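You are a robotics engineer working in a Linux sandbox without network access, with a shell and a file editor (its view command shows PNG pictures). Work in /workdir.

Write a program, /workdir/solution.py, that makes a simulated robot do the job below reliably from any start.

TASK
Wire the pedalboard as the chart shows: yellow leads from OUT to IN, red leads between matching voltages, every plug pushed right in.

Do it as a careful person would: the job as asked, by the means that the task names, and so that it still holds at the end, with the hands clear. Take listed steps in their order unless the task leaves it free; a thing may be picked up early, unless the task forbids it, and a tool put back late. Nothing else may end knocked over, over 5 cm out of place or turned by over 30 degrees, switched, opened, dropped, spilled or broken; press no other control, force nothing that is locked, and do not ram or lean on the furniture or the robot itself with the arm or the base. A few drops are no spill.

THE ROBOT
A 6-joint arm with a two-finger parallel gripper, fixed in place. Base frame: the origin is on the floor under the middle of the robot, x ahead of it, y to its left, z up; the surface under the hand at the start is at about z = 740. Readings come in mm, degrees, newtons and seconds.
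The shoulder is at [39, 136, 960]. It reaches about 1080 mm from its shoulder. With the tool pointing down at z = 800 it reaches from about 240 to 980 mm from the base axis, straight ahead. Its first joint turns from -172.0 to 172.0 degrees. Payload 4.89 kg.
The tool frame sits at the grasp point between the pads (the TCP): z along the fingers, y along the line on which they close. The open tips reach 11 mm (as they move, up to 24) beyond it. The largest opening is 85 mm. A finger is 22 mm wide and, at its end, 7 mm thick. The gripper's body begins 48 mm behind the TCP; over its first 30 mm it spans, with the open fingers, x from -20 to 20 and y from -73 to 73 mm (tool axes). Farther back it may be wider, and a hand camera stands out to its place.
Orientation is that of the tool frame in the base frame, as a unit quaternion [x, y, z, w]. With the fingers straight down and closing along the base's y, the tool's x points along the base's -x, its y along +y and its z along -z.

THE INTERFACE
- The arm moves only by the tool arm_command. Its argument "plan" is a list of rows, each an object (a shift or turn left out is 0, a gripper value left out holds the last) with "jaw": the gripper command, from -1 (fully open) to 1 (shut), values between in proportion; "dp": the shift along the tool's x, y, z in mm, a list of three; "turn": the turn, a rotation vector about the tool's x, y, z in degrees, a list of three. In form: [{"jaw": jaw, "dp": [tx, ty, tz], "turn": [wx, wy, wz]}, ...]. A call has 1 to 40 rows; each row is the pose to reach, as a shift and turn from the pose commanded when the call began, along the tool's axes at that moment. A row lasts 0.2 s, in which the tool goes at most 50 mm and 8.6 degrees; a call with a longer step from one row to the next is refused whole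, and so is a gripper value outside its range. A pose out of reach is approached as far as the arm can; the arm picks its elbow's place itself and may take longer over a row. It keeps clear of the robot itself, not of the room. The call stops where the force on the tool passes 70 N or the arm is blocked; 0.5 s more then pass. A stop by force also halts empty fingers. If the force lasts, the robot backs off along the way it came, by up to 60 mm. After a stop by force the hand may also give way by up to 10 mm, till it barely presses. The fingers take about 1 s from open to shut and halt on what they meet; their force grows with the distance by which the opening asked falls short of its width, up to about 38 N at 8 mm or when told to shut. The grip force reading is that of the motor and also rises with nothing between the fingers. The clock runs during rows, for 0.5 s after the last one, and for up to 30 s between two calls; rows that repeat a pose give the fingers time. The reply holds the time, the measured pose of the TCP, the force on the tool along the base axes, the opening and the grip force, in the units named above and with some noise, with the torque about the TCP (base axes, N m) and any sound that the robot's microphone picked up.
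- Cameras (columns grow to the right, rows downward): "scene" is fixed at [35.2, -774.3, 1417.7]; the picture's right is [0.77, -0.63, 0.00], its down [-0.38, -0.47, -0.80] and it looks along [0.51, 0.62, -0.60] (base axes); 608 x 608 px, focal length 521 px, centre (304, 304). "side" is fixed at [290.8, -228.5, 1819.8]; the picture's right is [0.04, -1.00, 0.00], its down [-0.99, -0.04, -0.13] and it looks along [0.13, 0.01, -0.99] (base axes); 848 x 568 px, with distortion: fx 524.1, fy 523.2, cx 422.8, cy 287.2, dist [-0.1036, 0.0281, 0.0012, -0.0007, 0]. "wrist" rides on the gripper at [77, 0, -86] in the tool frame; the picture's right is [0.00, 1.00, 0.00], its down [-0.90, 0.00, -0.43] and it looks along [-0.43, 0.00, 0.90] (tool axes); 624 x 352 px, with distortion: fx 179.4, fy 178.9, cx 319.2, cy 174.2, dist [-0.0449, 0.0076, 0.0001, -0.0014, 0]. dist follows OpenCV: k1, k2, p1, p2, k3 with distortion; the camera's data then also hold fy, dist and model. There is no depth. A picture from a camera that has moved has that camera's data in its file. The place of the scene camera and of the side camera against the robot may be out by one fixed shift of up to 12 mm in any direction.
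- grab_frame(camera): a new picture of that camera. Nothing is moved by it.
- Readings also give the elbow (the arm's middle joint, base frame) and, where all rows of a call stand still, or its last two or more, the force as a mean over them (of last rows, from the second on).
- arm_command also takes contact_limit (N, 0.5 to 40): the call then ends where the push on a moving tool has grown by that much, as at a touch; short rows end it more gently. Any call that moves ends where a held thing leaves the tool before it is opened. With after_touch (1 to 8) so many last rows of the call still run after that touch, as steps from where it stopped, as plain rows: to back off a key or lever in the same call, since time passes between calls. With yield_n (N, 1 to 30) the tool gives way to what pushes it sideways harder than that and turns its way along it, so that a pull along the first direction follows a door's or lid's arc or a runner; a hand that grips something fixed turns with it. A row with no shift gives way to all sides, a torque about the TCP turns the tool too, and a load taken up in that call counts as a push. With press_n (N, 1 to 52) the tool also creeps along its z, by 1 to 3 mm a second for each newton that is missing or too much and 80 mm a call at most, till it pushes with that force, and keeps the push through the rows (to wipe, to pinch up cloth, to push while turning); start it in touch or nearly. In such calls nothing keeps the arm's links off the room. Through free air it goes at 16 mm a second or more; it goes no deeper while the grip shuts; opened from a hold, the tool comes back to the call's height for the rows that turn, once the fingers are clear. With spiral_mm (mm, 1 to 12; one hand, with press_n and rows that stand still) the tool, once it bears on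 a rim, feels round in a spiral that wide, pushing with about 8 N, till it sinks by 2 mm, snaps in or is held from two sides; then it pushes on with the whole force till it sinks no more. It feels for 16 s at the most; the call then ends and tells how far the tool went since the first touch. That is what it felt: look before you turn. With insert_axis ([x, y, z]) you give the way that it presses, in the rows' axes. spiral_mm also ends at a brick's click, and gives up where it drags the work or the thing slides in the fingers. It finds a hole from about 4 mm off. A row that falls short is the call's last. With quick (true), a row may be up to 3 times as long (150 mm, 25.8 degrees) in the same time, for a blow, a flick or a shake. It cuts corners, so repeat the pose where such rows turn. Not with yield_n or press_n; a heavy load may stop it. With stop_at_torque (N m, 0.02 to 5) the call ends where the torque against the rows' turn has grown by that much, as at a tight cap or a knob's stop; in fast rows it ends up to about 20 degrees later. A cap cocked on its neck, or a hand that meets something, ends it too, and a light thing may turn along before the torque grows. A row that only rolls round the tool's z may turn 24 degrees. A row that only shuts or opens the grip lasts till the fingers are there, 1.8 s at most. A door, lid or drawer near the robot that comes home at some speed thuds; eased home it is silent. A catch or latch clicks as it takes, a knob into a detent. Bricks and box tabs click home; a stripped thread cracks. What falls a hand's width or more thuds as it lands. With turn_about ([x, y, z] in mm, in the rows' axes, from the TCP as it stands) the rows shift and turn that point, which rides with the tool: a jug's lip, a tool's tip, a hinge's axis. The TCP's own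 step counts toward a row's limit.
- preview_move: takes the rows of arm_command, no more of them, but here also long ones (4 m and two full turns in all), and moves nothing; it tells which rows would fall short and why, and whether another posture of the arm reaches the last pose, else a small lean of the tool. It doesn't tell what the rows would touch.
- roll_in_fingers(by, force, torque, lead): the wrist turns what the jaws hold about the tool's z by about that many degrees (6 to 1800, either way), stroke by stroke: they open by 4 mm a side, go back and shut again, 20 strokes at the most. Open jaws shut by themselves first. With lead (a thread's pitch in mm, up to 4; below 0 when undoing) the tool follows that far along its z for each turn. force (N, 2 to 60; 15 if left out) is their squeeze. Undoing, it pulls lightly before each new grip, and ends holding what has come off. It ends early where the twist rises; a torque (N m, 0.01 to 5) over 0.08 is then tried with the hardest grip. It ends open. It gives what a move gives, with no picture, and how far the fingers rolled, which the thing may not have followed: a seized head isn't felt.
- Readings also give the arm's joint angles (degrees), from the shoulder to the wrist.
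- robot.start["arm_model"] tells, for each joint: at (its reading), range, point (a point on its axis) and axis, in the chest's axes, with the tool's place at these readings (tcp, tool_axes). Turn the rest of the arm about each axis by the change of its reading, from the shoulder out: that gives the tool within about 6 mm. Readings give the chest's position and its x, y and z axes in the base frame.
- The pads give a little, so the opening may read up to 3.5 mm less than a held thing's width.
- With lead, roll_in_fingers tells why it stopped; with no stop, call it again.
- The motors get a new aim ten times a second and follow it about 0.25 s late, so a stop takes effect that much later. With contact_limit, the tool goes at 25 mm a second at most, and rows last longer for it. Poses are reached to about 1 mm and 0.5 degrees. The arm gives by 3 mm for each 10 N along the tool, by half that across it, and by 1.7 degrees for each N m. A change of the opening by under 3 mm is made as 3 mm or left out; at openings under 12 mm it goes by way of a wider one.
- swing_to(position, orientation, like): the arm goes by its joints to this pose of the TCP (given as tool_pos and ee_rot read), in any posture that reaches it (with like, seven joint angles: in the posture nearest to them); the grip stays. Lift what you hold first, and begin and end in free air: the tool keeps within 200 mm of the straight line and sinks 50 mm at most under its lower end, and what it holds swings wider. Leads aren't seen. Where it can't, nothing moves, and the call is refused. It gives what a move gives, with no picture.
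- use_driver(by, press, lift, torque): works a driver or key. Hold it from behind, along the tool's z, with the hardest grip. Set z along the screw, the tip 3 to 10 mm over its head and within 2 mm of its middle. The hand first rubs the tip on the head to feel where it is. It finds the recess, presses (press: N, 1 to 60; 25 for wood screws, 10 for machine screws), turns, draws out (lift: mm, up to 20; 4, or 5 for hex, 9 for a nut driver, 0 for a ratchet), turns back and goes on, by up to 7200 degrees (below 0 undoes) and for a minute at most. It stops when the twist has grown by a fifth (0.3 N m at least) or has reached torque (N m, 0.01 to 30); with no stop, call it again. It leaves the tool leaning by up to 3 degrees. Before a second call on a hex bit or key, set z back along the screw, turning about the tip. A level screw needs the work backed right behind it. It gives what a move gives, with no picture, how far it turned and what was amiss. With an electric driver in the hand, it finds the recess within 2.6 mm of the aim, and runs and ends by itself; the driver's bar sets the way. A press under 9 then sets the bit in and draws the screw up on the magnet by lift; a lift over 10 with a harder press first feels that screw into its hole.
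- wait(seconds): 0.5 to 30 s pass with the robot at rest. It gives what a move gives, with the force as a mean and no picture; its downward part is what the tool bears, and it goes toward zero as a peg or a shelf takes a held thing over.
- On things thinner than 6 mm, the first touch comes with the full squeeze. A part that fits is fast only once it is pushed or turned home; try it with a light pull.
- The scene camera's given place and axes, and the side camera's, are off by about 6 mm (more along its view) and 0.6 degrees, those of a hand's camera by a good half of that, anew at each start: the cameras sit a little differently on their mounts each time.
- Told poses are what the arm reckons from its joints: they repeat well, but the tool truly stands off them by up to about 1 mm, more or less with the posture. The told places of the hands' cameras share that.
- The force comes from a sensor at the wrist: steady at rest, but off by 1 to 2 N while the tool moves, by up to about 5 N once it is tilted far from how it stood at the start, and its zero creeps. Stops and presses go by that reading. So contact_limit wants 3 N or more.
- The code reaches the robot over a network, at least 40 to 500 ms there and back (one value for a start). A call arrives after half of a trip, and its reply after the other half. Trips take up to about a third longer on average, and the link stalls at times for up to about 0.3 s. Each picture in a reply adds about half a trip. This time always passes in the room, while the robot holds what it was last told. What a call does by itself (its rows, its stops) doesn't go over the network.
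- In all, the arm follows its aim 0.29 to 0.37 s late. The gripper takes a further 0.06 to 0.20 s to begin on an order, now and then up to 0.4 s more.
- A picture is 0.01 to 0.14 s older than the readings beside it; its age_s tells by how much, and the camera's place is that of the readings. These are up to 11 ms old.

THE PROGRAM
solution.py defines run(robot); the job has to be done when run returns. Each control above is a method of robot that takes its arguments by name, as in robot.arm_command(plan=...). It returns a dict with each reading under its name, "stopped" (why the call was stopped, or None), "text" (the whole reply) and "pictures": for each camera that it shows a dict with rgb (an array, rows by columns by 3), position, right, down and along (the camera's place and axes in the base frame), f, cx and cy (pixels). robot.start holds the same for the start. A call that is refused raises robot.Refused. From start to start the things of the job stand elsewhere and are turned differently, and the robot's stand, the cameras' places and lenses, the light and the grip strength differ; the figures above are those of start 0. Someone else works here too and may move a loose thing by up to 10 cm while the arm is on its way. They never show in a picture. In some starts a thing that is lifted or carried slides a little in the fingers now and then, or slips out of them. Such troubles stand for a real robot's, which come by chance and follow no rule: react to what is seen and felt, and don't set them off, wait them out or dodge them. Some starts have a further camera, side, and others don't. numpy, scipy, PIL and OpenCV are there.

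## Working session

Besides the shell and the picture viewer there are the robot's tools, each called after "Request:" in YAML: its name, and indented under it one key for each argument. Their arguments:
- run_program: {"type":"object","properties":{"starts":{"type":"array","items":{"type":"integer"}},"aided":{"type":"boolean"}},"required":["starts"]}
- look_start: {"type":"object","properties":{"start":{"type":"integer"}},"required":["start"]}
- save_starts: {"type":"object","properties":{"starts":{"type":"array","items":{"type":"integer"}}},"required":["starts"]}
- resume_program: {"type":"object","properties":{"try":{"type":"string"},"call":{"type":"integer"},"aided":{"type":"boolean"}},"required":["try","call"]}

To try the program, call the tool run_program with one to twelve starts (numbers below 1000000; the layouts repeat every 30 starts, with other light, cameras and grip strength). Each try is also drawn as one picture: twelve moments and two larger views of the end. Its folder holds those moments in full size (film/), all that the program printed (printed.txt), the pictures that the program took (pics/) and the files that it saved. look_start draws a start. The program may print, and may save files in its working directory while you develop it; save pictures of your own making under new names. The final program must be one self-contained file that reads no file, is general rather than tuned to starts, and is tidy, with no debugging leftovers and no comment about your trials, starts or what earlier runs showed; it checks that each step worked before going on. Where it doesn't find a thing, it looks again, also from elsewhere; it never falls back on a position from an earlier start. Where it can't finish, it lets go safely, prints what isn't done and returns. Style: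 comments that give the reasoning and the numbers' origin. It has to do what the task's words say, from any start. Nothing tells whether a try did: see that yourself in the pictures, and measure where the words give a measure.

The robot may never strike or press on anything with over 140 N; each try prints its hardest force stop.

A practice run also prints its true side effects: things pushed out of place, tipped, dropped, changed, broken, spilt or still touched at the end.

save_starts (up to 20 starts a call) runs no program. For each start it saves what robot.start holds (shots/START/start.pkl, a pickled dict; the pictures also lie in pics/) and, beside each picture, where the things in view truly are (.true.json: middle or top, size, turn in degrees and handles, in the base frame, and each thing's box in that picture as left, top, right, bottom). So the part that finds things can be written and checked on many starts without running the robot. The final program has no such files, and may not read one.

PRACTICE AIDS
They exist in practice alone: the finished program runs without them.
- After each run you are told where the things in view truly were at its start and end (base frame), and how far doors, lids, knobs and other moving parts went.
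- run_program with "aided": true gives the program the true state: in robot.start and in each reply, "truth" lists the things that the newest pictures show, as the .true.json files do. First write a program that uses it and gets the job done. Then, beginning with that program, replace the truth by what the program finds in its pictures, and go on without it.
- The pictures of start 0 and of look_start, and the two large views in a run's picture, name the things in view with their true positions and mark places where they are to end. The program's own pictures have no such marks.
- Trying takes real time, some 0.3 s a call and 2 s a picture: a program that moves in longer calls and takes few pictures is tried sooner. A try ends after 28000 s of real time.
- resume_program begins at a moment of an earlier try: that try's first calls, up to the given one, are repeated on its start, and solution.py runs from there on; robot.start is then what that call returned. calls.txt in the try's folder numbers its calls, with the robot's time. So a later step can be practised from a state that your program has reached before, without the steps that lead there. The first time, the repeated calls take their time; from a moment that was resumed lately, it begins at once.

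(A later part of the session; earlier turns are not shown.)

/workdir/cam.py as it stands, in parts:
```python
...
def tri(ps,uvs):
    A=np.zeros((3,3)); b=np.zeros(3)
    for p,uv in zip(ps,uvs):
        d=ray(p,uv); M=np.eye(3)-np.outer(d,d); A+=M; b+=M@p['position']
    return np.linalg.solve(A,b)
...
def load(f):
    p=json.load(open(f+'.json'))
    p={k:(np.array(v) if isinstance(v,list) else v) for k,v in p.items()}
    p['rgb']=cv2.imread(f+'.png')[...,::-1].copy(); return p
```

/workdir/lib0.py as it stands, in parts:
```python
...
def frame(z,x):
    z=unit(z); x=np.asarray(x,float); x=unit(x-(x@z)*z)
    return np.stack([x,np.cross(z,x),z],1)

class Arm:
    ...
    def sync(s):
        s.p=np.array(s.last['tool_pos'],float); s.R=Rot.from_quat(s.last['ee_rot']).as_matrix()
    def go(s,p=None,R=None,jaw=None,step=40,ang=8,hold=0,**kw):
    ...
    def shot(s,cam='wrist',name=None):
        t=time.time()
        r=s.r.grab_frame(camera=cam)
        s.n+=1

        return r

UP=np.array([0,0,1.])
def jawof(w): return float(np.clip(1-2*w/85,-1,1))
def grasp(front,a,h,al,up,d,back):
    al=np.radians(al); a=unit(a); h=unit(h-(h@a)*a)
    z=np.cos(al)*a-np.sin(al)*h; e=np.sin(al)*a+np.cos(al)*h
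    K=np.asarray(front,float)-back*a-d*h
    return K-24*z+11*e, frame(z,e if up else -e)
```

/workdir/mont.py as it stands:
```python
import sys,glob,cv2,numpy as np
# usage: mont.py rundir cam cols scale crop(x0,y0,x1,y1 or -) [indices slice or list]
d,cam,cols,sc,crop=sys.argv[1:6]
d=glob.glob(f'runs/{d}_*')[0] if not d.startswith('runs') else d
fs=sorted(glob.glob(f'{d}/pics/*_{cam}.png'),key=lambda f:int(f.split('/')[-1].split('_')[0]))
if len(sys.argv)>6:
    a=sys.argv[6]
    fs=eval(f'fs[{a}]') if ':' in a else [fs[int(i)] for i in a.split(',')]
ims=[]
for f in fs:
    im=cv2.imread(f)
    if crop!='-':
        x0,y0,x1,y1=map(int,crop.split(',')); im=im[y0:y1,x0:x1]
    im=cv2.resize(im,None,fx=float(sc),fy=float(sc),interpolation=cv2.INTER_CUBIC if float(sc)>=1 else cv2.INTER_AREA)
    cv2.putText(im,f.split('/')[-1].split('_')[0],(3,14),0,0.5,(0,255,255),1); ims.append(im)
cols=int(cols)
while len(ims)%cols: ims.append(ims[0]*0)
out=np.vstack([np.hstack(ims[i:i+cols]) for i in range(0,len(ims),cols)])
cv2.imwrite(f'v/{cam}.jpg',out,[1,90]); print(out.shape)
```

View /workdir/v/scene.jpg

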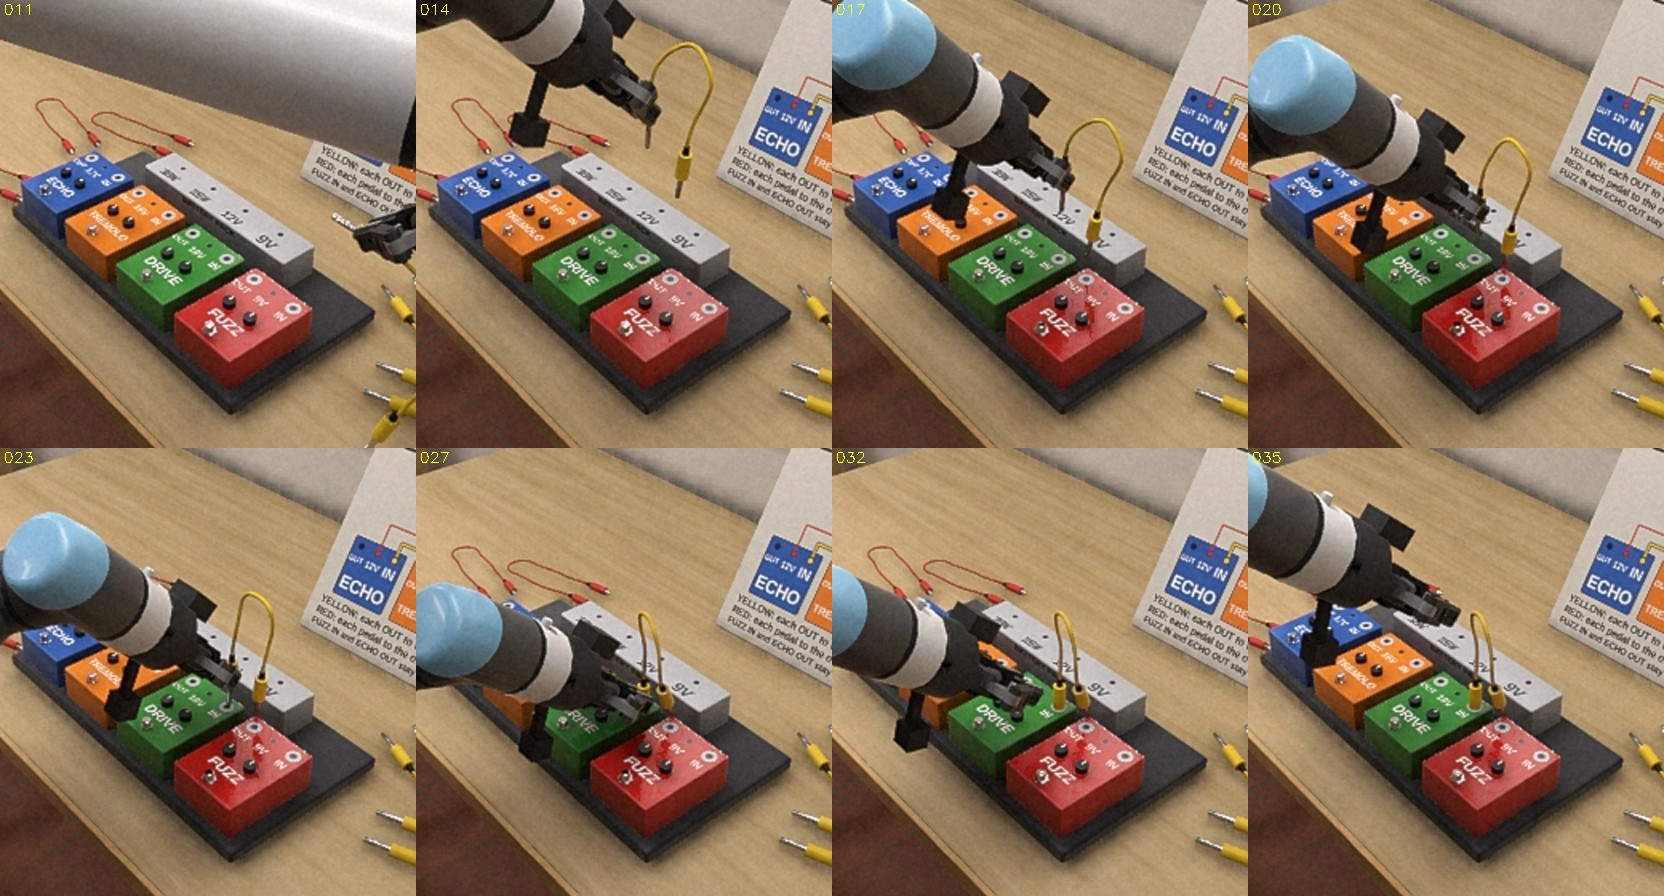

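View /workdir/v/wrist.jpg

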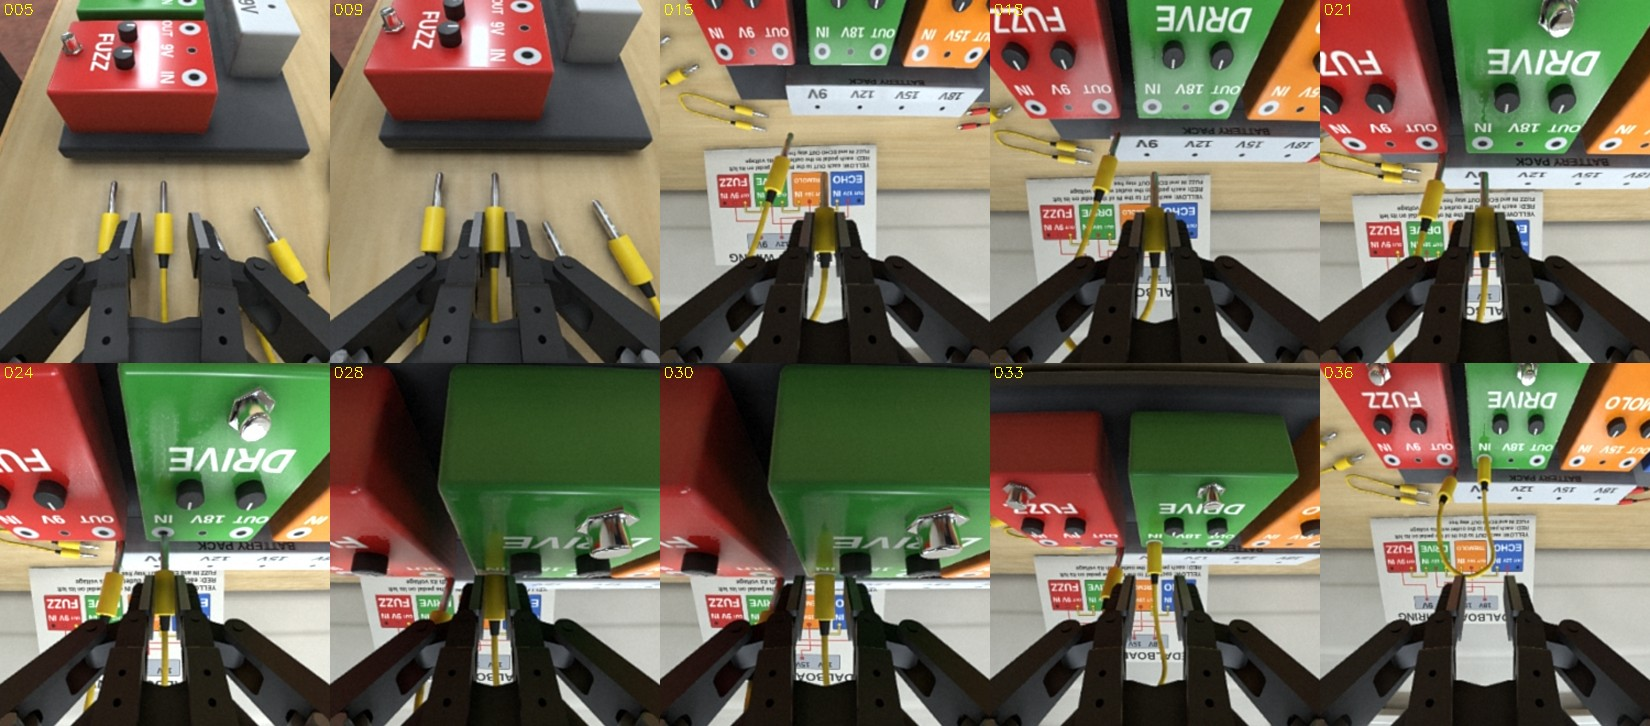

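```bash
cd /workdir; sed -i "s/        print('shot',cam,name,round(time.time()-t,1))//" lib0.py; cat lib0.py > solution.py; cat >> solution.py <<'E'
def run(robot):
    a=Arm(robot)
    R0=frame([0,0,-1],[-1,0,0])
    a.go([470,130,1000],R0)
    al=42
    p,R=grasp([474.7,94.5,746],[0.28,-0.96,0],UP,al,True,5,18)
    a.go(p+[0,0,120],R,jaw=jawof(28),hold=2)
    a.go(p+[0,0,15],R,hold=1)
    a.go(p,R,contact_limit=6)
    a.go(jaw=1,hold=3); a.shot()
    a.go(p+[0,0,300],step=30); a.shot('scene')
    J=np.array([519,-114,806])
    dn=np.array([0,0,-1.]); h=np.array([-1.,0,0])
    p2,R2=grasp(J+[0,0,250],dn,h,al,True,5,18)
    a.go(p2,R2,step=25,ang=5); a.shot('scene'); a.shot()
    for dz in (150,100,60,14):
        p2,R2=grasp(J+[0,0,dz],dn,h,al,True,5,18)
        a.go(p2,R2,step=15); a.shot('scene'); a.shot()
    r=robot.arm_command(plan=[dict(dp=[0,0,0])]*5,press_n=30,spiral_mm=6,insert_axis=(R2.T@dn).tolist()); print(r['text'])
    a.last=r; a.sync(); print(p2-a.p)
    a.shot()
    a.go(jaw=jawof(24),hold=2)
    a.go(a.p-a.R[:,2]*60,step=15); a.shot('scene'); a.shot()
    a.go(a.p+[-30,0,100],step=15); a.shot('scene'); a.shot()
    import sys; print('\n'*3+'.'*2500)
E
```

```text
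(no output)
```

Request:
run_program:
  starts: [0]

```text
start 0: the program ran to its end; ended at 58 s after 32 calls; force stops 0; side effects: none; picture: runs/006_start0/film.png
truly, at the start (base frame, mm): yellow patch lead middle [476.0, -523.0, 744.0]; yellow patch plug middle [455.0, -442.0, 747.0], turned 20.0 degrees; yellow patch plug middle [497.0, -442.0, 747.0], turned 163.0 degrees; yellow patch lead middle [595.0, -546.0, 744.0]; yellow patch plug middle [546.0, -479.0, 747.0], turned 41.0 degrees; yellow patch plug middle [585.0, -463.0, 747.0], turned -176.0 degrees; yellow patch lead middle [654.0, -468.0, 744.0]; yellow patch plug middle [663.0, -386.0, 747.0], turned -1.0 degrees; yellow patch plug middle [702.0, -401.0, 747.0], turned 142.0 degrees; red power lead middle [350.0, 242.0, 742.0]; red power plug middle [368.0, 147.0, 746.0], turned -160.0 degrees; red power plug middle [406.0, 164.0, 746.0], turned -159.0 degrees; red power lead middle [429.0, 192.0, 742.0]; red power plug middle [431.0, 95.0, 746.0], turned 20.0 degrees; red power plug middle [471.0, 107.0, 746.0], turned -169.0 degrees; red power lead middle [601.0, 236.0, 742.0]
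truly, at the end (base frame, mm): yellow patch lead middle [476.0, -523.0, 744.0]; yellow patch plug middle [455.0, -442.0, 747.0], turned 20.0 degrees; yellow patch plug middle [497.0, -442.0, 747.0], turned 163.0 degrees; yellow patch lead middle [595.0, -546.0, 744.0]; yellow patch plug middle [546.0, -479.0, 747.0], turned 41.0 degrees; yellow patch plug middle [585.0, -463.0, 747.0], turned -176.0 degrees; yellow patch lead middle [654.0, -468.0, 744.0]; yellow patch plug middle [663.0, -386.0, 747.0], turned -1.0 degrees; yellow patch plug middle [702.0, -401.0, 747.0], turned 142.0 degrees; red power lead middle [350.0, 242.0, 742.0]; red power plug middle [368.0, 147.0, 746.0], turned -160.0 degrees; red power plug middle [406.0, 164.0, 746.0], turned -159.0 degrees; red power lead middle [589.0, -109.0, 854.0]; red power plug middle [549.0, -51.0, 780.0], turned 105.0 degrees; red power plug middle [518.0, -115.0, 825.0], turned -168.0 degrees; red power lead middle [601.0, 236.0, 742.0]
..........................................................................................................................................................................................................................................................................................................................................................................................................................................................................................................................................................................................................................................................................................................................................................................................................................................................................................................................................................................................................................................................................................................................................................................................................................................................................................................................................................................................................................................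.........................................................................................................................................................................................................................................................................................................................................................................................................................................................................................................................................................................................................................................................................................................................................................................................................................................................................................................................................................................................................................................................................................................................................................
```

```bash
cd /workdir; grep -v '^\.\.\.' runs/006*/printed.txt | tail -32 | cut -c1-200; python3 mont.py 006 scene 4 1.3 150,110,450,440 1:; python3 mont.py 006 wrist 5 0.8 100,0,540,330 1:
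```

```text
-- 0.7 s 3 rows {} | t 1.4 p [470.0, 129.6, 1000.5] F [-0.4, 0.7, 0.3] T [-0.12, -0.08, 0.01] w 85.1 0.2 None []
-- 2.1 s 17 rows {} | t 5.7 p [466.1, 121.7, 885.7] F [0.0, -2.2, -1.5] T [0.07, -0.02, 0.1] w 27.7 0.2 None ['mean force: [0.25, -2.11, -1.38]']
-- 1.0 s 4 rows {} | t 7.4 p [467.0, 121.7, 780.0] F [-0.1, -2.2, -0.9] T [0.18, 0.0, 0.09] w 27.7 0.1 None []
-- 0.8 s 1 rows {'contact_limit': 6} | t 8.9 p [467.1, 121.9, 765.3] F [0.0, -2.0, -1.4] T [0.1, -0.03, 0.08] w 27.7 0.1 None []
-- 1.9 s 4 rows {} | t 11.2 p [467.0, 121.9, 765.3] F [0.0, -2.0, -1.7] T [0.07, -0.04, 0.09] w 12.0 37.9 None ['mean force: [0.13, -2.03, -1.62]']
-- 4.8 s 10 rows {} | t 14.4 p [466.1, 121.9, 1065.4] F [0.5, -2.3, -1.4] T [0.14, 0.04, 0.0] w 12.0 37.5 None []
-- 10.5 s 26 rows {} | t 20.8 p [499.9, -114.0, 1085.0] F [-1.6, 0.0, -1.9] T [0.05, -0.26, 0.01] w 12.0 37.3 None []
-- 4.2 s 7 rows {} | t 23.8 p [499.8, -113.8, 984.7] F [-1.3, -0.4, -1.7] T [0.09, -0.22, 0.06] w 12.0 38.0 None []
-- 2.7 s 4 rows {} | t 26.1 p [500.1, -114.0, 934.8] F [-1.8, -0.6, -1.4] T [0.1, -0.27, 0.05] w 12.0 37.7 None []
-- 2.8 s 3 rows {} | t 28.3 p [499.8, -114.3, 894.8] F [-1.3, -0.2, -0.8] T [0.06, -0.17, 0.04] w 12.0 37.7 None []
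-- 3.7 s 4 rows {} | t 30.6 p [499.4, -114.0, 848.3] F [-1.1, -0.2, -1.0] T [0.09, -0.17, 0.03] w 12.0 38.4 None []
time: 49.4
tool_pos: [498.6, -115.2, 837.3]
ee_rot: [-0.004, 0.933, 0.004, 0.36]
ft_force: [-4.1, 5.3, 5.5]
mean force: [-0.95, 0.07, 5.86]
torque: [0.22, -0.27, 0.09]
gripper_width: 12.0
gripper_force: 37.5
joint angles: [-49.6, 20.8, 0.0, 154.6, 205.3, 58.7, -41.6]
elbow: [162.9, -110.0, 1356.9]
joints allow a turn about the tool's z of: [210.0, -130.0]
the tool went since the first touch: [-1.0, -1.2, -4.1]
chest position: [-0.1, 0.2, 960.0]
chest axes: [[1.0, 0.0, 0.0002], [0.0, 1.0, -0.0002], [-0.0002, 0.0002, 1.0]]
[ 1.16627237  1.2        11.17503914]
-- 2.4 s 3 rows {} | t 52.1 p [498.6, -115.2, 837.3] F [-1.5, -0.3, -1.2] T [0.08, -0.23, 0.04] w 23.5 0.0 None ['mean force: [-1.54, 0.0, -1.23]']
-- 1.1 s 5 rows {} | t 54.0 p [463.9, -117.4, 873.7] F [-0.6, 0.0, -2.0] T [0.06, -0.19, 0.02] w 23.5 0.0 None ["out of reach, approached as far as the arm can: row 5 (row 5: the arm would meet the ro
-- 1.3 s 7 rows {} | t 56.9 p [434.1, -116.1, 973.5] F [-1.0, 0.1, -1.5] T [0.03, -0.19, -0.01] w 23.5 0.0 None []



(858, 1560, 3)
(528, 1760, 3)
```

View /workdir/v/scene.jpg

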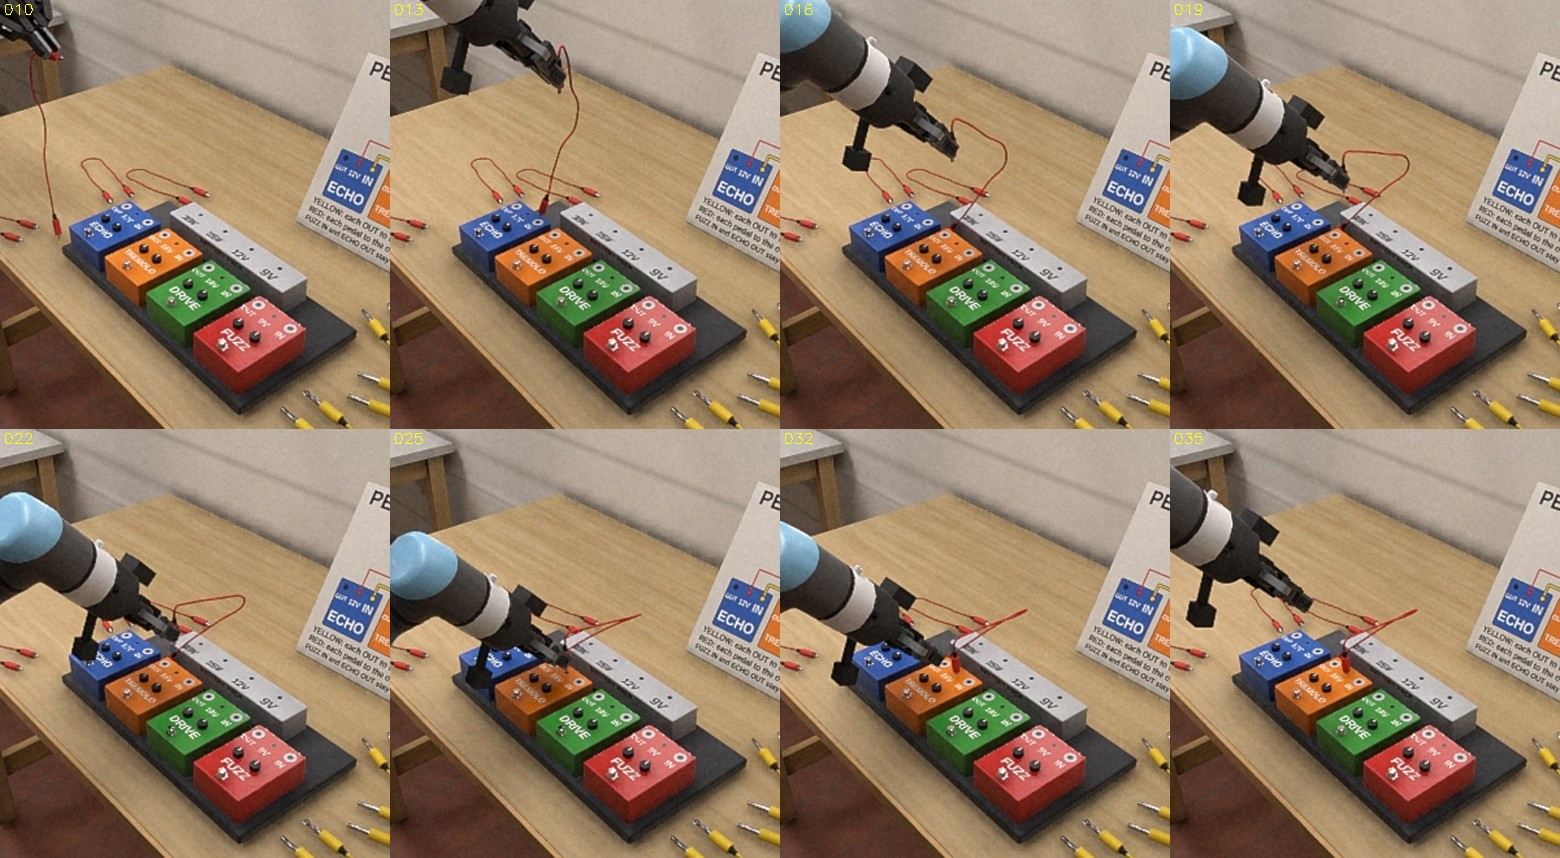

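View /workdir/v/wrist.jpg

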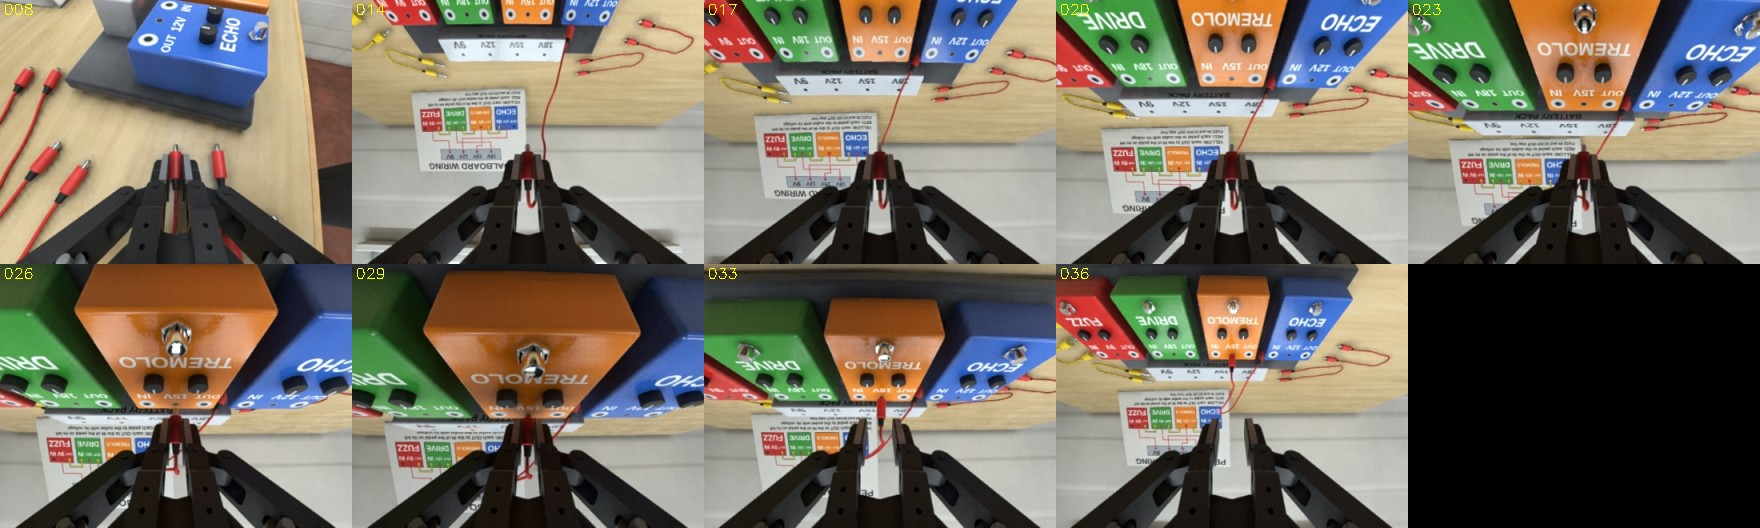

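```bash
cd /workdir
cat > m4.py <<'E'
from cam import *
import glob
# table heights, and chart by triangulation
zs=[]
for i in range(30):
    t=json.load(open(f'shots/{i}/pics/000_side.true.json'))['things']
    zs.append(min(x['foot_top_z'][0] for x in t if 'foot_top_z' in x))
    if i<0: print(t)
print(zs)
print({x['name'] for f in glob.glob('shots/*/pics/*.true.json') for x in json.load(open(f))['things']})
a=load('shots/1/pics/000_scene')['rgb'][0:280,80:300]; b=load('shots/1/pics/000_side')['rgb'][0:280,300:560]
cv2.imwrite('v/a.jpg',cv2.resize(np.hstack([a,b]),None,fx=3,fy=3,interpolation=cv2.INTER_CUBIC)[...,::-1])
E
python3 m4.py
```

```text
[740.0, 740.0, 739.0, 740.0, 740.0, 740.0, 740.0, 737.0, 740.0, 739.0, 740.0, 740.0, 739.0, 737.0, 738.0, 740.0, 740.0, 740.0, 740.0, 740.0, 740.0, 740.0, 740.0, 740.0, 739.0, 740.0, 740.0, 740.0, 740.0, 739.0]
{'red power plug', 'yellow patch lead', 'yellow patch plug', 'red power lead'}
```

View /workdir/v/a.jpg

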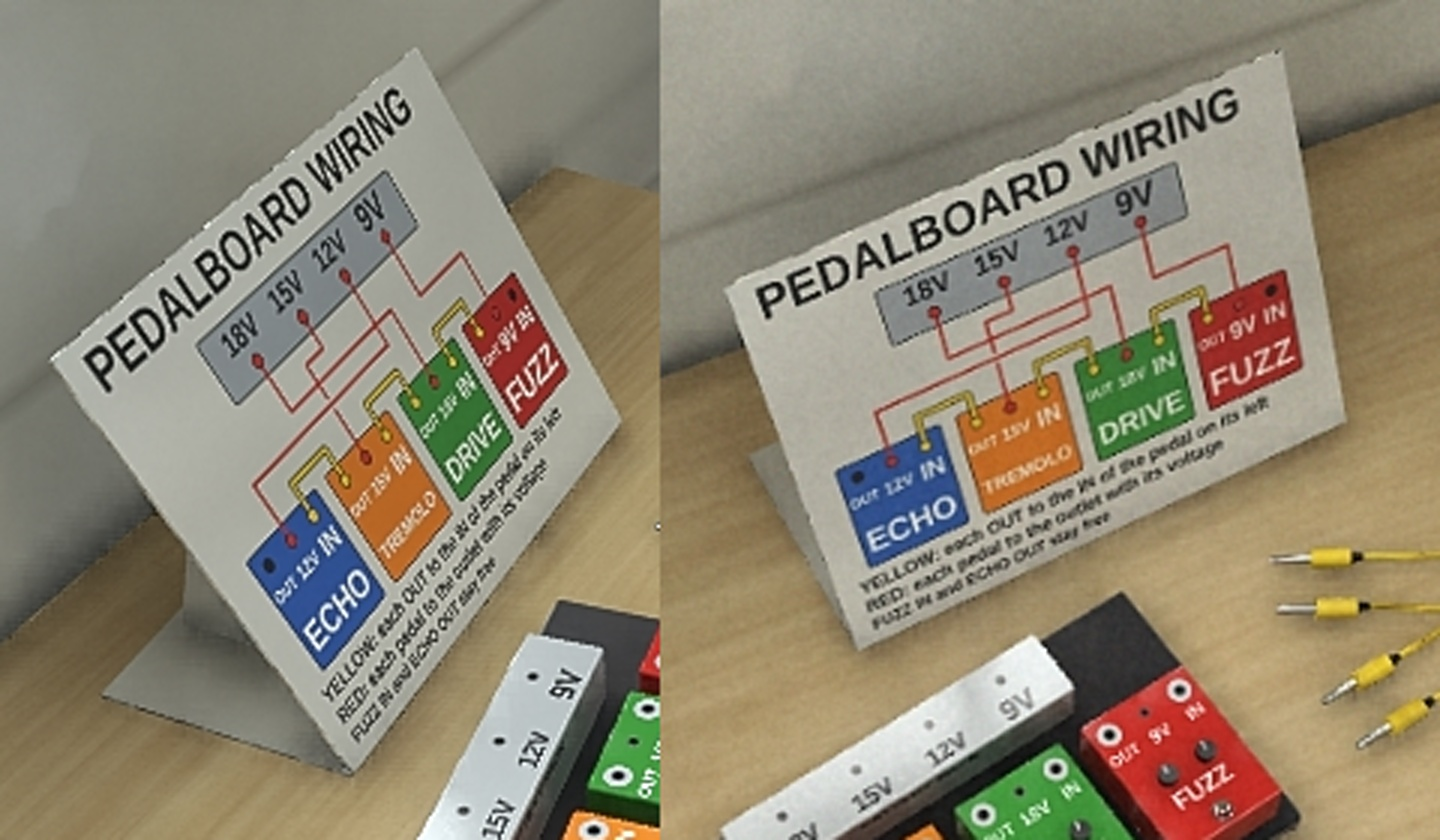

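```bash
cd /workdir; cat > m4.py <<'E'
from cam import *
A=load('shots/1/pics/000_scene'); B=load('shots/1/pics/000_side')
pts={'TL':((51,356),(726,287)),'TR':((416,48),(1278,50)),'BR':((622,425),(1347,422)),'BL':((350,773),(860,651)),'foot':((102,697),(750,457)),
'bTL':((246,554),(836,470)),'bBL':((322,668),(868,567)),'bBR':((386,600),(968,527)),'oBL':((393,584),(988,516)),'gBL':((461,502),(1100,461)),'rBL':((521,430),(1211,410)),'rTR':((513,272),(1284,270)),'rBR':((568,377),(1302,371)),'pTL':((198,343),(875,291)),'pBR':((419,231),(1187,217))}
Q={k:tri([A,B],[(a[0]/3+80-.33,a[1]/3-.33),((b[0]-660)/3+300-.33,b[1]/3-.33)]) for k,(a,b) in pts.items()}
o=(Q['BL']+Q['BR'])/2; e=Q['BR']-Q['BL']; e/=np.linalg.norm(e); up=np.array([0,0,1.]); f=np.cross(up,e)
print(o)
for k,q in Q.items(): print(k,np.round([(q-o)@e,(q-o)@f,(q-o)@up]))
E
python3 m4.py
```

```text
[ 810.53814555 -249.21725614  762.51331913]
TL [-212.  143.  264.]
TR [198. 145. 261.]
BR [208.  -0.  -3.]
BL [-208.    0.    3.]
foot [-209.  185.    2.]
bTL [-184.   65.  136.]
bBL [-183.   27.   61.]
bBR [-105.   26.   54.]
oBL [-88.  29.  53.]
gBL [ 5. 28. 56.]
rBL [98. 29. 54.]
rTR [174.  68. 127.]
rBR [177.  29.  50.]
pTL [-119.  121.  225.]
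pBR [110. 104. 183.]
```

```bash
mkdir -p /workdir/src; cd /workdir/src; cat > 00_head.py <<'E'
"""Wire the pedalboard: three yellow patch leads and four red power leads.

Lengths are in mm and angles in degrees. Board coordinates have their origin in the middle of the
pedals' row of sockets, u to the right along that row, v to the back and the third axis up.
"""
import itertools
from dataclasses import dataclass

import cv2
import numpy as np
from scipy.optimize import least_squares
from scipy.spatial.transform import Rotation

UP = np.array([0.0, 0.0, 1.0])

# ---------------------------------------------------------------------------------------------
# The things. Sizes are measured in calibrated pictures of the hand camera.
# ---------------------------------------------------------------------------------------------
TABLE_Z = 740.0
BOARD_HEIGHT = 65.0             # table to the tops of the pedals and of the battery pack
PLATE_HEIGHT = 14.0             # the black plate under them
PEDALS = {'ECHO': -159.0, 'TREMOLO': -53.0, 'DRIVE': 53.0, 'FUZZ': 159.0}     # u of each middle
OUTLETS = {'18V': -90.0, '15V': -30.0, '12V': 30.0, '9V': 90.0}
OUTLET_V = 77.0
SOCKETS = {f'{pedal} {name}': (u + du, 0.0) for pedal, u in PEDALS.items()
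           for name, du in (('OUT', -30.0), ('DC', 0.0), ('IN', 30.0))}
SOCKETS.update({name: (u, OUTLET_V) for name, u in OUTLETS.items()})

# What the chart shows.
PATCHES = [('ECHO IN', 'TREMOLO OUT'), ('TREMOLO IN', 'DRIVE OUT'), ('DRIVE IN', 'FUZZ OUT')]
FEEDS = [('9V', 'FUZZ DC'), ('15V', 'TREMOLO DC'), ('18V', 'DRIVE DC'), ('12V', 'ECHO DC')]

CHART_HALF_WIDTH, CHART_LENGTH, CHART_LEAN = 210.0, 297.0, 30.0      # an A3 card, leaning back

RGB = {'blue': (40, 85, 180), 'orange': (225, 120, 35), 'green': (60, 145, 55),
       'red': (190, 35, 35), 'grey': (175, 178, 182), 'black': (45, 45, 48),
       'wood': (190, 165, 120), 'white': (200, 198, 192)}
PEDAL_COLOURS = ('blue', 'orange', 'green', 'red')


@dataclass(frozen=True)
class Kind:
    """A kind of lead. Each plug is a metal pin, a coloured barrel and a black boot, in a line."""
    colour: str
    radius: float
    barrel: float
    pin: float
    boot: float
    cord: float


YELLOW = Kind('yellow', 7.0, 30.0, 30.0, 10.0, 185.0)
RED = Kind('red', 6.0, 26.0, 10.0, 10.0, 290.0)


def unit(v):
    v = np.asarray(v, float)
    return v / np.maximum(np.linalg.norm(v, axis=-1, keepdims=True), 1e-9)


def heading(azimuth):
    """The level direction at this angle from the base's x."""
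    a = np.radians(azimuth)
    return np.stack([np.cos(a), np.sin(a), np.zeros_like(a)], -1)


def azimuth_of(v):
    return np.degrees(np.arctan2(v[..., 1], v[..., 0]))


def wrap(angle):
    return (angle + 180.0) % 360.0 - 180.0


def axes(z, x):
    """The right-handed frame with this z, and its x as near as can be to the one given."""
    z = unit(z)
    x = unit(x - np.sum(x * z, -1, keepdims=True) * z)
    return np.stack([x, np.cross(z, x), z], -1)


def grid(*ranges):
    return np.array(list(itertools.product(*ranges)), float)


class Frame:
    """An upright frame (the board's or the chart's); facing is the azimuth of its v."""

    def __init__(self, origin, facing):
        self.origin, self.facing = np.array(origin, float), float(facing)
        self.u, self.v = heading(facing - 90.0), heading(facing)
        self.rot = np.stack([self.u, self.v, UP], 1)

    def to_base(self, points):
        return np.asarray(points, float) @ self.rot.T + self.origin

    def to_local(self, points):
        return (np.asarray(points, float) - self.origin) @ self.rot

    def socket(self, name):
        return self.to_base([*SOCKETS[name], 0.0])


E
cat > 10_board.py <<'E'
# ---------------------------------------------------------------------------------------------
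# Pictures, and finding the board and the chart in them.
# ---------------------------------------------------------------------------------------------
class View:
    """A picture with its camera. correction: a shift and a turn of the camera in its own axes."""

    def __init__(self, picture, on_hand, correction=np.zeros(6)):
        self.rgb = np.asarray(picture['rgb'], np.float32)
        self.on_hand = on_hand
        self.focal = np.array([picture['f'], picture.get('fy', picture['f'])])
        self.centre = np.array([picture['cx'], picture['cy']])
        self.dist = picture.get('dist', np.zeros(5))
        self.told_position = np.array(picture['position'], float)
        told = np.stack([picture['right'], picture['down'], picture['along']], 1)
        self.told_rot = Rotation.from_matrix(told).as_matrix()
        self.cache = {}
        self.correct(correction)

    def correct(self, correction):
        self.position = self.told_position + self.told_rot @ correction[:3]
        self.rot = self.told_rot @ Rotation.from_rotvec(correction[3:], degrees=True).as_matrix()

    def project(self, points):
        """Pixels of points in the base frame; far outside the picture if they are behind it."""
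        local = (np.asarray(points) - self.position) @ self.rot
        depth = np.maximum(local[..., 2], 1.0)
        x, y = local[..., 0] / depth, local[..., 1] / depth
        k1, k2, p1, p2, k3 = self.dist
        r2 = np.minimum(x * x + y * y, 6.0)
        gain = 1 + r2 * (k1 + r2 * (k2 + r2 * k3))
        xd = x * gain + 2 * p1 * x * y + p2 * (r2 + 2 * x * x)
        yd = y * gain + p1 * (r2 + 2 * y * y) + 2 * p2 * x * y
        return np.stack([xd, yd], -1) * self.focal + self.centre

    def shows(self, pixels):
        """Which pixels are in the picture, and not in the wedge that the fingers fill."""
        col, row = pixels[..., 0], pixels[..., 1]
        height, width = self.rgb.shape[:2]
        inside = (col > 1) & (col < width - 2) & (row > 1) & (row < height - 2)
        if self.on_hand:
            inside &= (row < 196) | (np.abs(col - self.centre[0]) > 105 + 1.2 * (row - 196))
        return inside


def sample(image, pixels):
    """Bilinear values of an image at pixels given in an array of any shape."""
    flat = np.clip(pixels.reshape(-1, 2), -9, 9999).astype(np.float32)
    count, width = len(flat), min(max(len(flat), 1), 4096)      # remap wants sides under 32767
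    flat = np.pad(flat, ((0, -count % width), (0, 0))).reshape(-1, width, 2)
    values = cv2.remap(image, flat, None, cv2.INTER_LINEAR, borderMode=cv2.BORDER_REPLICATE)
    return values.reshape((-1,) + image.shape[2:])[:count].reshape(pixels.shape[:-1] + image.shape[2:])


def tints(rgb):
    """Two opponent colours and a little of the brightness: hardly changed by light or glare."""
    r, g, b = np.moveaxis(np.asarray(rgb, np.float32), -1, 0)
    total = r + g + b + 60
    return np.stack([(r - g) / total, (g - b) / total, 0.15 * np.log(total)], -1)


def board_pattern():
    """Points on and round the board, and their colours."""
    spots = []
    for u, colour in zip(PEDALS.values(), PEDAL_COLOURS):
        spots += [((u + du, v, 0), colour) for du in (-34, 0, 34) for v in (-92, -60, -32, 8)]
    spots += [((u, v, 0), 'grey') for u in (-120, -60, 0, 60, 120) for v in (52, 85)]
    plate = PLATE_HEIGHT - BOARD_HEIGHT
    spots += [((u, v, plate), 'black') for u in (-200, -170, 170, 200) for v in (65, 90)]
    spots += [((u, v, -BOARD_HEIGHT), 'wood') for u, v in
              [(-260, 80), (260, 80), (-190, 125), (-190, -135), (0, -135), (190, -135)]]
    return np.array([p for p, _ in spots], float), tints([RGB[c] for _, c in spots])


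def chart_pattern():
    """Points on the chart, given across it and up its slope, and their colours."""
    spots = []
    for u, colour in zip((-141, -47, 47, 141), PEDAL_COLOURS):
        spots += [((u + du, s), colour) for du in (-30, 0, 30) for s in (68, 100, 136)]
    spots += [((u, s), 'white') for u in (-198, 198) for s in (20, 100, 180, 240)]
    spots += [((u, s), 'white') for u in (-140, -47, 47, 140) for s in (35, 185)]
    lean = np.radians(CHART_LEAN)
    points = [(u, s * np.sin(lean), s * np.cos(lean)) for (u, s), _ in spots]
    return np.array(points), tints([RGB[c] for _, c in spots])


def pattern_match(views, pattern, poses, z, blur):
    """How well the pattern fits at each pose (x, y, facing): correlations, summed over views."""
    points, wanted = pattern
    u, v = heading(poses[:, 2] - 90.0), heading(poses[:, 2])
    places = points[:, :1] * u[:, None] + points[:, 1:2] * v[:, None]
    places[..., :2] += poses[:, None, :2]
    places[..., 2] = z + points[:, 2]
    total = np.zeros(len(poses))
    for view in views:
        distance = np.linalg.norm(places[len(poses) // 2].mean(0) - view.position)
        image = tints(cv2.GaussianBlur(view.rgb, (0, 0), max(0.7, blur * view.focal[0] / distance)))
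        pixels = view.project(places)
        weight = view.shows(pixels)[..., None].astype(np.float32)
        count = weight.sum(1, keepdims=True) + 1e-6
        seen = sample(image, pixels)
        seen = (seen - (seen * weight).sum(1, keepdims=True) / count) * weight
        model = (wanted - (wanted * weight).sum(1, keepdims=True) / count) * weight
        scale = np.sqrt(((seen ** 2).sum((1, 2)) + 0.3) * (wanted.var(0).sum() * len(wanted)))
        total += (seen * model).sum((1, 2)) / scale
    return total


def find_pattern(views, pattern, z, xs, ys, facings):
    """The best pose of a pattern in a coarse grid of poses, refined twice; and how well it fits."""
    poses = grid(xs, ys, facings)
    step = np.array([xs[1] - xs[0], ys[1] - ys[0], facings[1] - facings[0]], float)
    for _ in range(3):
        parts = np.array_split(poses, 1 + len(poses) // 4000)
        scores = np.concatenate([pattern_match(views, pattern, part, z, max(step[0] / 4, 2.0))
                                 for part in parts])
        best = poses[np.argmax(scores)]
        step = step / 3
        poses = best + grid(*[range(-3, 4)] * 3) * step
    quality = max(pattern_match([view], pattern, best[None], z, 2.0)[0] for view in views)
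    return Frame([best[0], best[1], z], best[2]), quality


def find_board(views):
    """Searches all of the table that the arm can work on."""
    return find_pattern(views, board_pattern(), TABLE_Z + BOARD_HEIGHT, np.arange(380, 921, 24),
                        np.arange(-560, 441, 24), np.arange(-40, 41, 10))


def find_chart(views, board):
    """The chart stands somewhere behind the board."""
    x, y = board.origin[:2]
    return find_pattern(views, chart_pattern(), TABLE_Z, np.arange(x + 70, x + 480, 24),
                        np.arange(y - 500, y + 400, 24), np.arange(-40, 41, 10))


def spot_sockets(view, board, names, reach):
    """Pixels of the open sockets within reach (mm) of their expected places: {name: pixel}.

    The surroundings of each socket are redrawn as if seen from above, where it is a dark disc
    (in a bright ring, if it is a jack) that a template finds to a fraction of a pixel.
    """
    cell, half = 0.5, 14
    span = half + int(reach / cell)
    steps = np.arange(-span, span + 1) * cell
    across, along = np.meshgrid(steps, steps)
    radius = np.hypot(across, along)[span - half:span + half + 1, span - half:span + half + 1]
    template = np.clip((radius - 3.3) / 2 + 0.5, 0, 1).astype(np.float32)
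    grey = view.rgb.max(-1)
    found = {}
    for name in names:
        middle = board.socket(name)
        sight = unit(view.position - middle)
        pixels = view.project(middle + across[..., None] * board.u + along[..., None] * board.v)
        if sight[2] < 0.55 or not view.shows(pixels).all():      # too slanted, or hidden
            continue
        match = cv2.matchTemplate(sample(grey, pixels), template, cv2.TM_CCOEFF_NORMED)
        row, col = np.unravel_index(np.argmax(match), match.shape)
        if match[row, col] < 0.6 or min(row, col) < 1 or max(row, col) > len(match) - 2:
            continue
        offset = []
        for index, (a, b, c) in ((col, match[row, col - 1:col + 2]), (row, match[row - 1:row + 2, col])):
            offset.append((index + 0.5 * (a - c) / min(a - 2 * b + c, -1e-6) + half - span) * cell)
        found[name] = view.project(middle + offset[0] * board.u + offset[1] * board.v)
    return found


def calibrate(views, board):
    """The board's pose and the hand camera's mounting error together, from the sockets in views.

    Returns the board, the camera's correction, the number of sightings and their median misfit.
    """
    guess = np.concatenate([board.origin, [board.facing], np.zeros(6)])
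    prior = np.array([3.0, 3.0, 3.0, 0.5, 0.5, 0.5]) / 0.3      # its usual size, per pixel of noise
    for reach in (11, 5, 3):
        sightings = [spot_sockets(view, board, SOCKETS, reach) for view in views]

        def misfit(values):
            frame, errors = Frame(values[:3], values[3]), [values[4:] / prior]
            for view, found in zip(views, sightings):
                view.correct(values[4:])
                if found:
                    places = np.array([frame.socket(name) for name in found])
                    errors.append((view.project(places) - list(found.values())).ravel())
            return np.concatenate(errors)

        guess = least_squares(misfit, guess, loss='soft_l1', f_scale=0.5).x
        errors = np.abs(misfit(guess)[6:])
        board = Frame(guess[:3], guess[3])
    return board, guess[4:], len(errors) // 2, np.median(errors) if len(errors) else np.inf


E
cd ..; cat > t1.py <<'E'
exec(open('src/00_head.py').read()+open('src/10_board.py').read())
import pickle,time
out={}
ims=[]
for i in range(30):
    s=pickle.load(open(f'shots/{i}/start.pkl','rb'))
    V={c:View(p,c=='wrist') for c,p in s['pictures'].items()}
    t=time.time()
    b,q=find_board([V['scene'],V['wrist']]); c,qc=find_chart([V['scene'],V['wrist']],b); t=time.time()-t
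    b2,q2=find_board(list(V.values())); c2,qc2=find_chart(list(V.values()),b2)
    out[i]=(b2.origin,b2.facing,c2.origin,c2.facing)
    corner=b2.to_local(c2.to_base([[-210,0,0],[210,0,0]]))[:,:2]
    print(i,b2.origin[:2].round(),round(b2.facing),'q %.2f %.2f'%(q,qc),'d',(b.origin-b2.origin)[:2].round(),round(b.facing-b2.facing),(c.origin-c2.origin)[:2].round(),round(c.facing-c2.facing),'chart',corner.round().ravel(),round(t,1))
pickle.dump(out,open('boards.pkl','wb'))
E
python3 t1.py
```

```text
0 [ 524. -157.] -1 q 0.92 0.68 d [-3. -3.] 0 [0. 0.] 0 chart [-32. 253. 387. 278.] 0.5
1 [620. -51.] 10 q 0.94 0.91 d [5. 0.] 1 [ 13. -21.] 0 chart [ 35. 184. 453. 143.] 0.4
2 [ 751. -155.] 1 q 0.90 0.90 d [0. 0.] 0 [-5.  0.] 0 chart [ 18. 190. 434. 133.] 0.4
3 [ 767. -101.] 0 q 0.92 0.91 d [ 5. 19.] 0 [ 3. 19.] -1 chart [ 37. 128. 451. 193.] 0.4
4 [ 593. -171.] 1 q 0.85 0.92 d [-13.  11.] 4 [3. 3.] 0 chart [ 39. 132. 459. 116.] 0.4
5 [673. -13.] -9 q 0.89 0.91 d [3. 0.] -2 [8. 0.] 0 chart [-25. 326. 387. 245.] 0.4
6 [ 665. -192.] -10 q 0.91 0.91 d [-5. -5.] 0 [-5. -0.] 0 chart [  7. 261. 426. 277.] 0.4
7 [ 617. -173.] 1 q 0.94 0.92 d [-3.  5.] 0 [-0. -8.] -2 chart [-49. 255. 364. 183.] 0.4
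8 [697.   3.] 6 q 0.91 0.92 d [-3.  5.] 0 [ 8. 16.] 0 chart [ 56. 267. 444. 109.] 0.4
9 [ 625. -144.] 0 q 0.88 0.90 d [11. 11.] 3 [ 8. -5.] -1 chart [ 65. 183. 476. 272.] 0.4
10 [ 540. -208.] 6 q 0.90 0.90 d [3. 0.] 0 [  0. -13.] 1 chart [ 87. 198. 499. 117.] 0.4
11 [ 708. -104.] 6 q 0.92 0.91 d [-3.  0.] 0 [  3. -16.] -1 chart [-31. 291. 366. 155.] 0.4
12 [ 705. -200.] 0 q 0.87 0.91 d [0. 0.] 0 [11.  0.] -1 chart [-62. 202. 358. 178.] 0.4
13 [ 649. -189.] 3 q 0.94 0.93 d [-3.  3.] 0 [-3.  0.] 1 chart [  6. 198. 424. 157.] 0.4
14 [ 764. -139.] -7 q 0.86 0.91 d [0. 3.] 0 [ 5. 16.] -2 chart [-28. 253. 392. 237.] 0.4
15 [ 713. -213.] 1 q 0.78 0.90 d [0. 0.] 0 [16.  0.] 1 chart [ 19. 285. 419. 156.] 0.4
16 [665. -67.] -3 q 0.89 0.91 d [3. 3.] -2 [  5. -13.] 0 chart [ 70. 203. 474. 316.] 0.4
17 [ 668. -155.] 6 q 0.80 0.92 d [-27.  -3.] 1 [ 0. 16.] 0 chart [ 47. 264. 467. 256.] 0.4
18 [732. -96.] 2 q 0.84 0.91 d [0. 0.] 0 [-5. -3.] -1 chart [ 56. 226. 469. 299.] 0.4
19 [609.   5.] 3 q 0.92 0.90 d [-3. 11.] 0 [3. 3.] -1 chart [109. 230. 527. 279.] 0.4
20 [ 620. -109.] 10 q 0.92 0.91 d [ 0. 11.] 0 [-3. 13.] 0 chart [-44. 240. 375. 207.] 0.4
21 [577. -51.] -9 q 0.94 0.92 d [-3. -5.] 0 [ 0. -0.] 2 chart [-10. 242. 395. 354.] 0.4
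22 [599. -64.] 2 q 0.92 0.90 d [ 3. -8.] -1 [ 11. -32.] -1 chart [ 55. 173. 474. 197.] 0.4
23 [636. -13.] -4 q 0.89 0.92 d [-5.  5.] 0 [  3. -19.] 0 chart [-91. 240. 324. 175.] 0.4
24 [620. -99.] 4 q 0.87 0.93 d [0. 0.] 0 [-8. -8.] 0 chart [ 41. 138. 454. 210.] 0.4
25 [681.   8.] 0 q 0.93 0.91 d [ 0. -3.] -1 [-5. -3.] 0 chart [ 35. 212. 453. 163.] 0.4
26 [716. -51.] 8 q 0.92 0.91 d [13.  3.] 0 [ 3. 21.] -3 chart [134. 191. 546. 272.] 0.4
27 [ 572. -112.] 6 q 0.91 0.91 d [ 0. -5.] 0 [  5. -40.] -1 chart [-31. 266. 385. 210.] 0.4
28 [703. -27.] -1 q 0.95 0.91 d [0. 3.] 0 [ 5. 16.] -1 chart [-40. 249. 380. 249.] 0.4
29 [711.   3.] -1 q 0.88 0.91 d [ 0. -0.] -1 [  0. -32.] -1 chart [  4. 248. 413. 151.] 0.4
```

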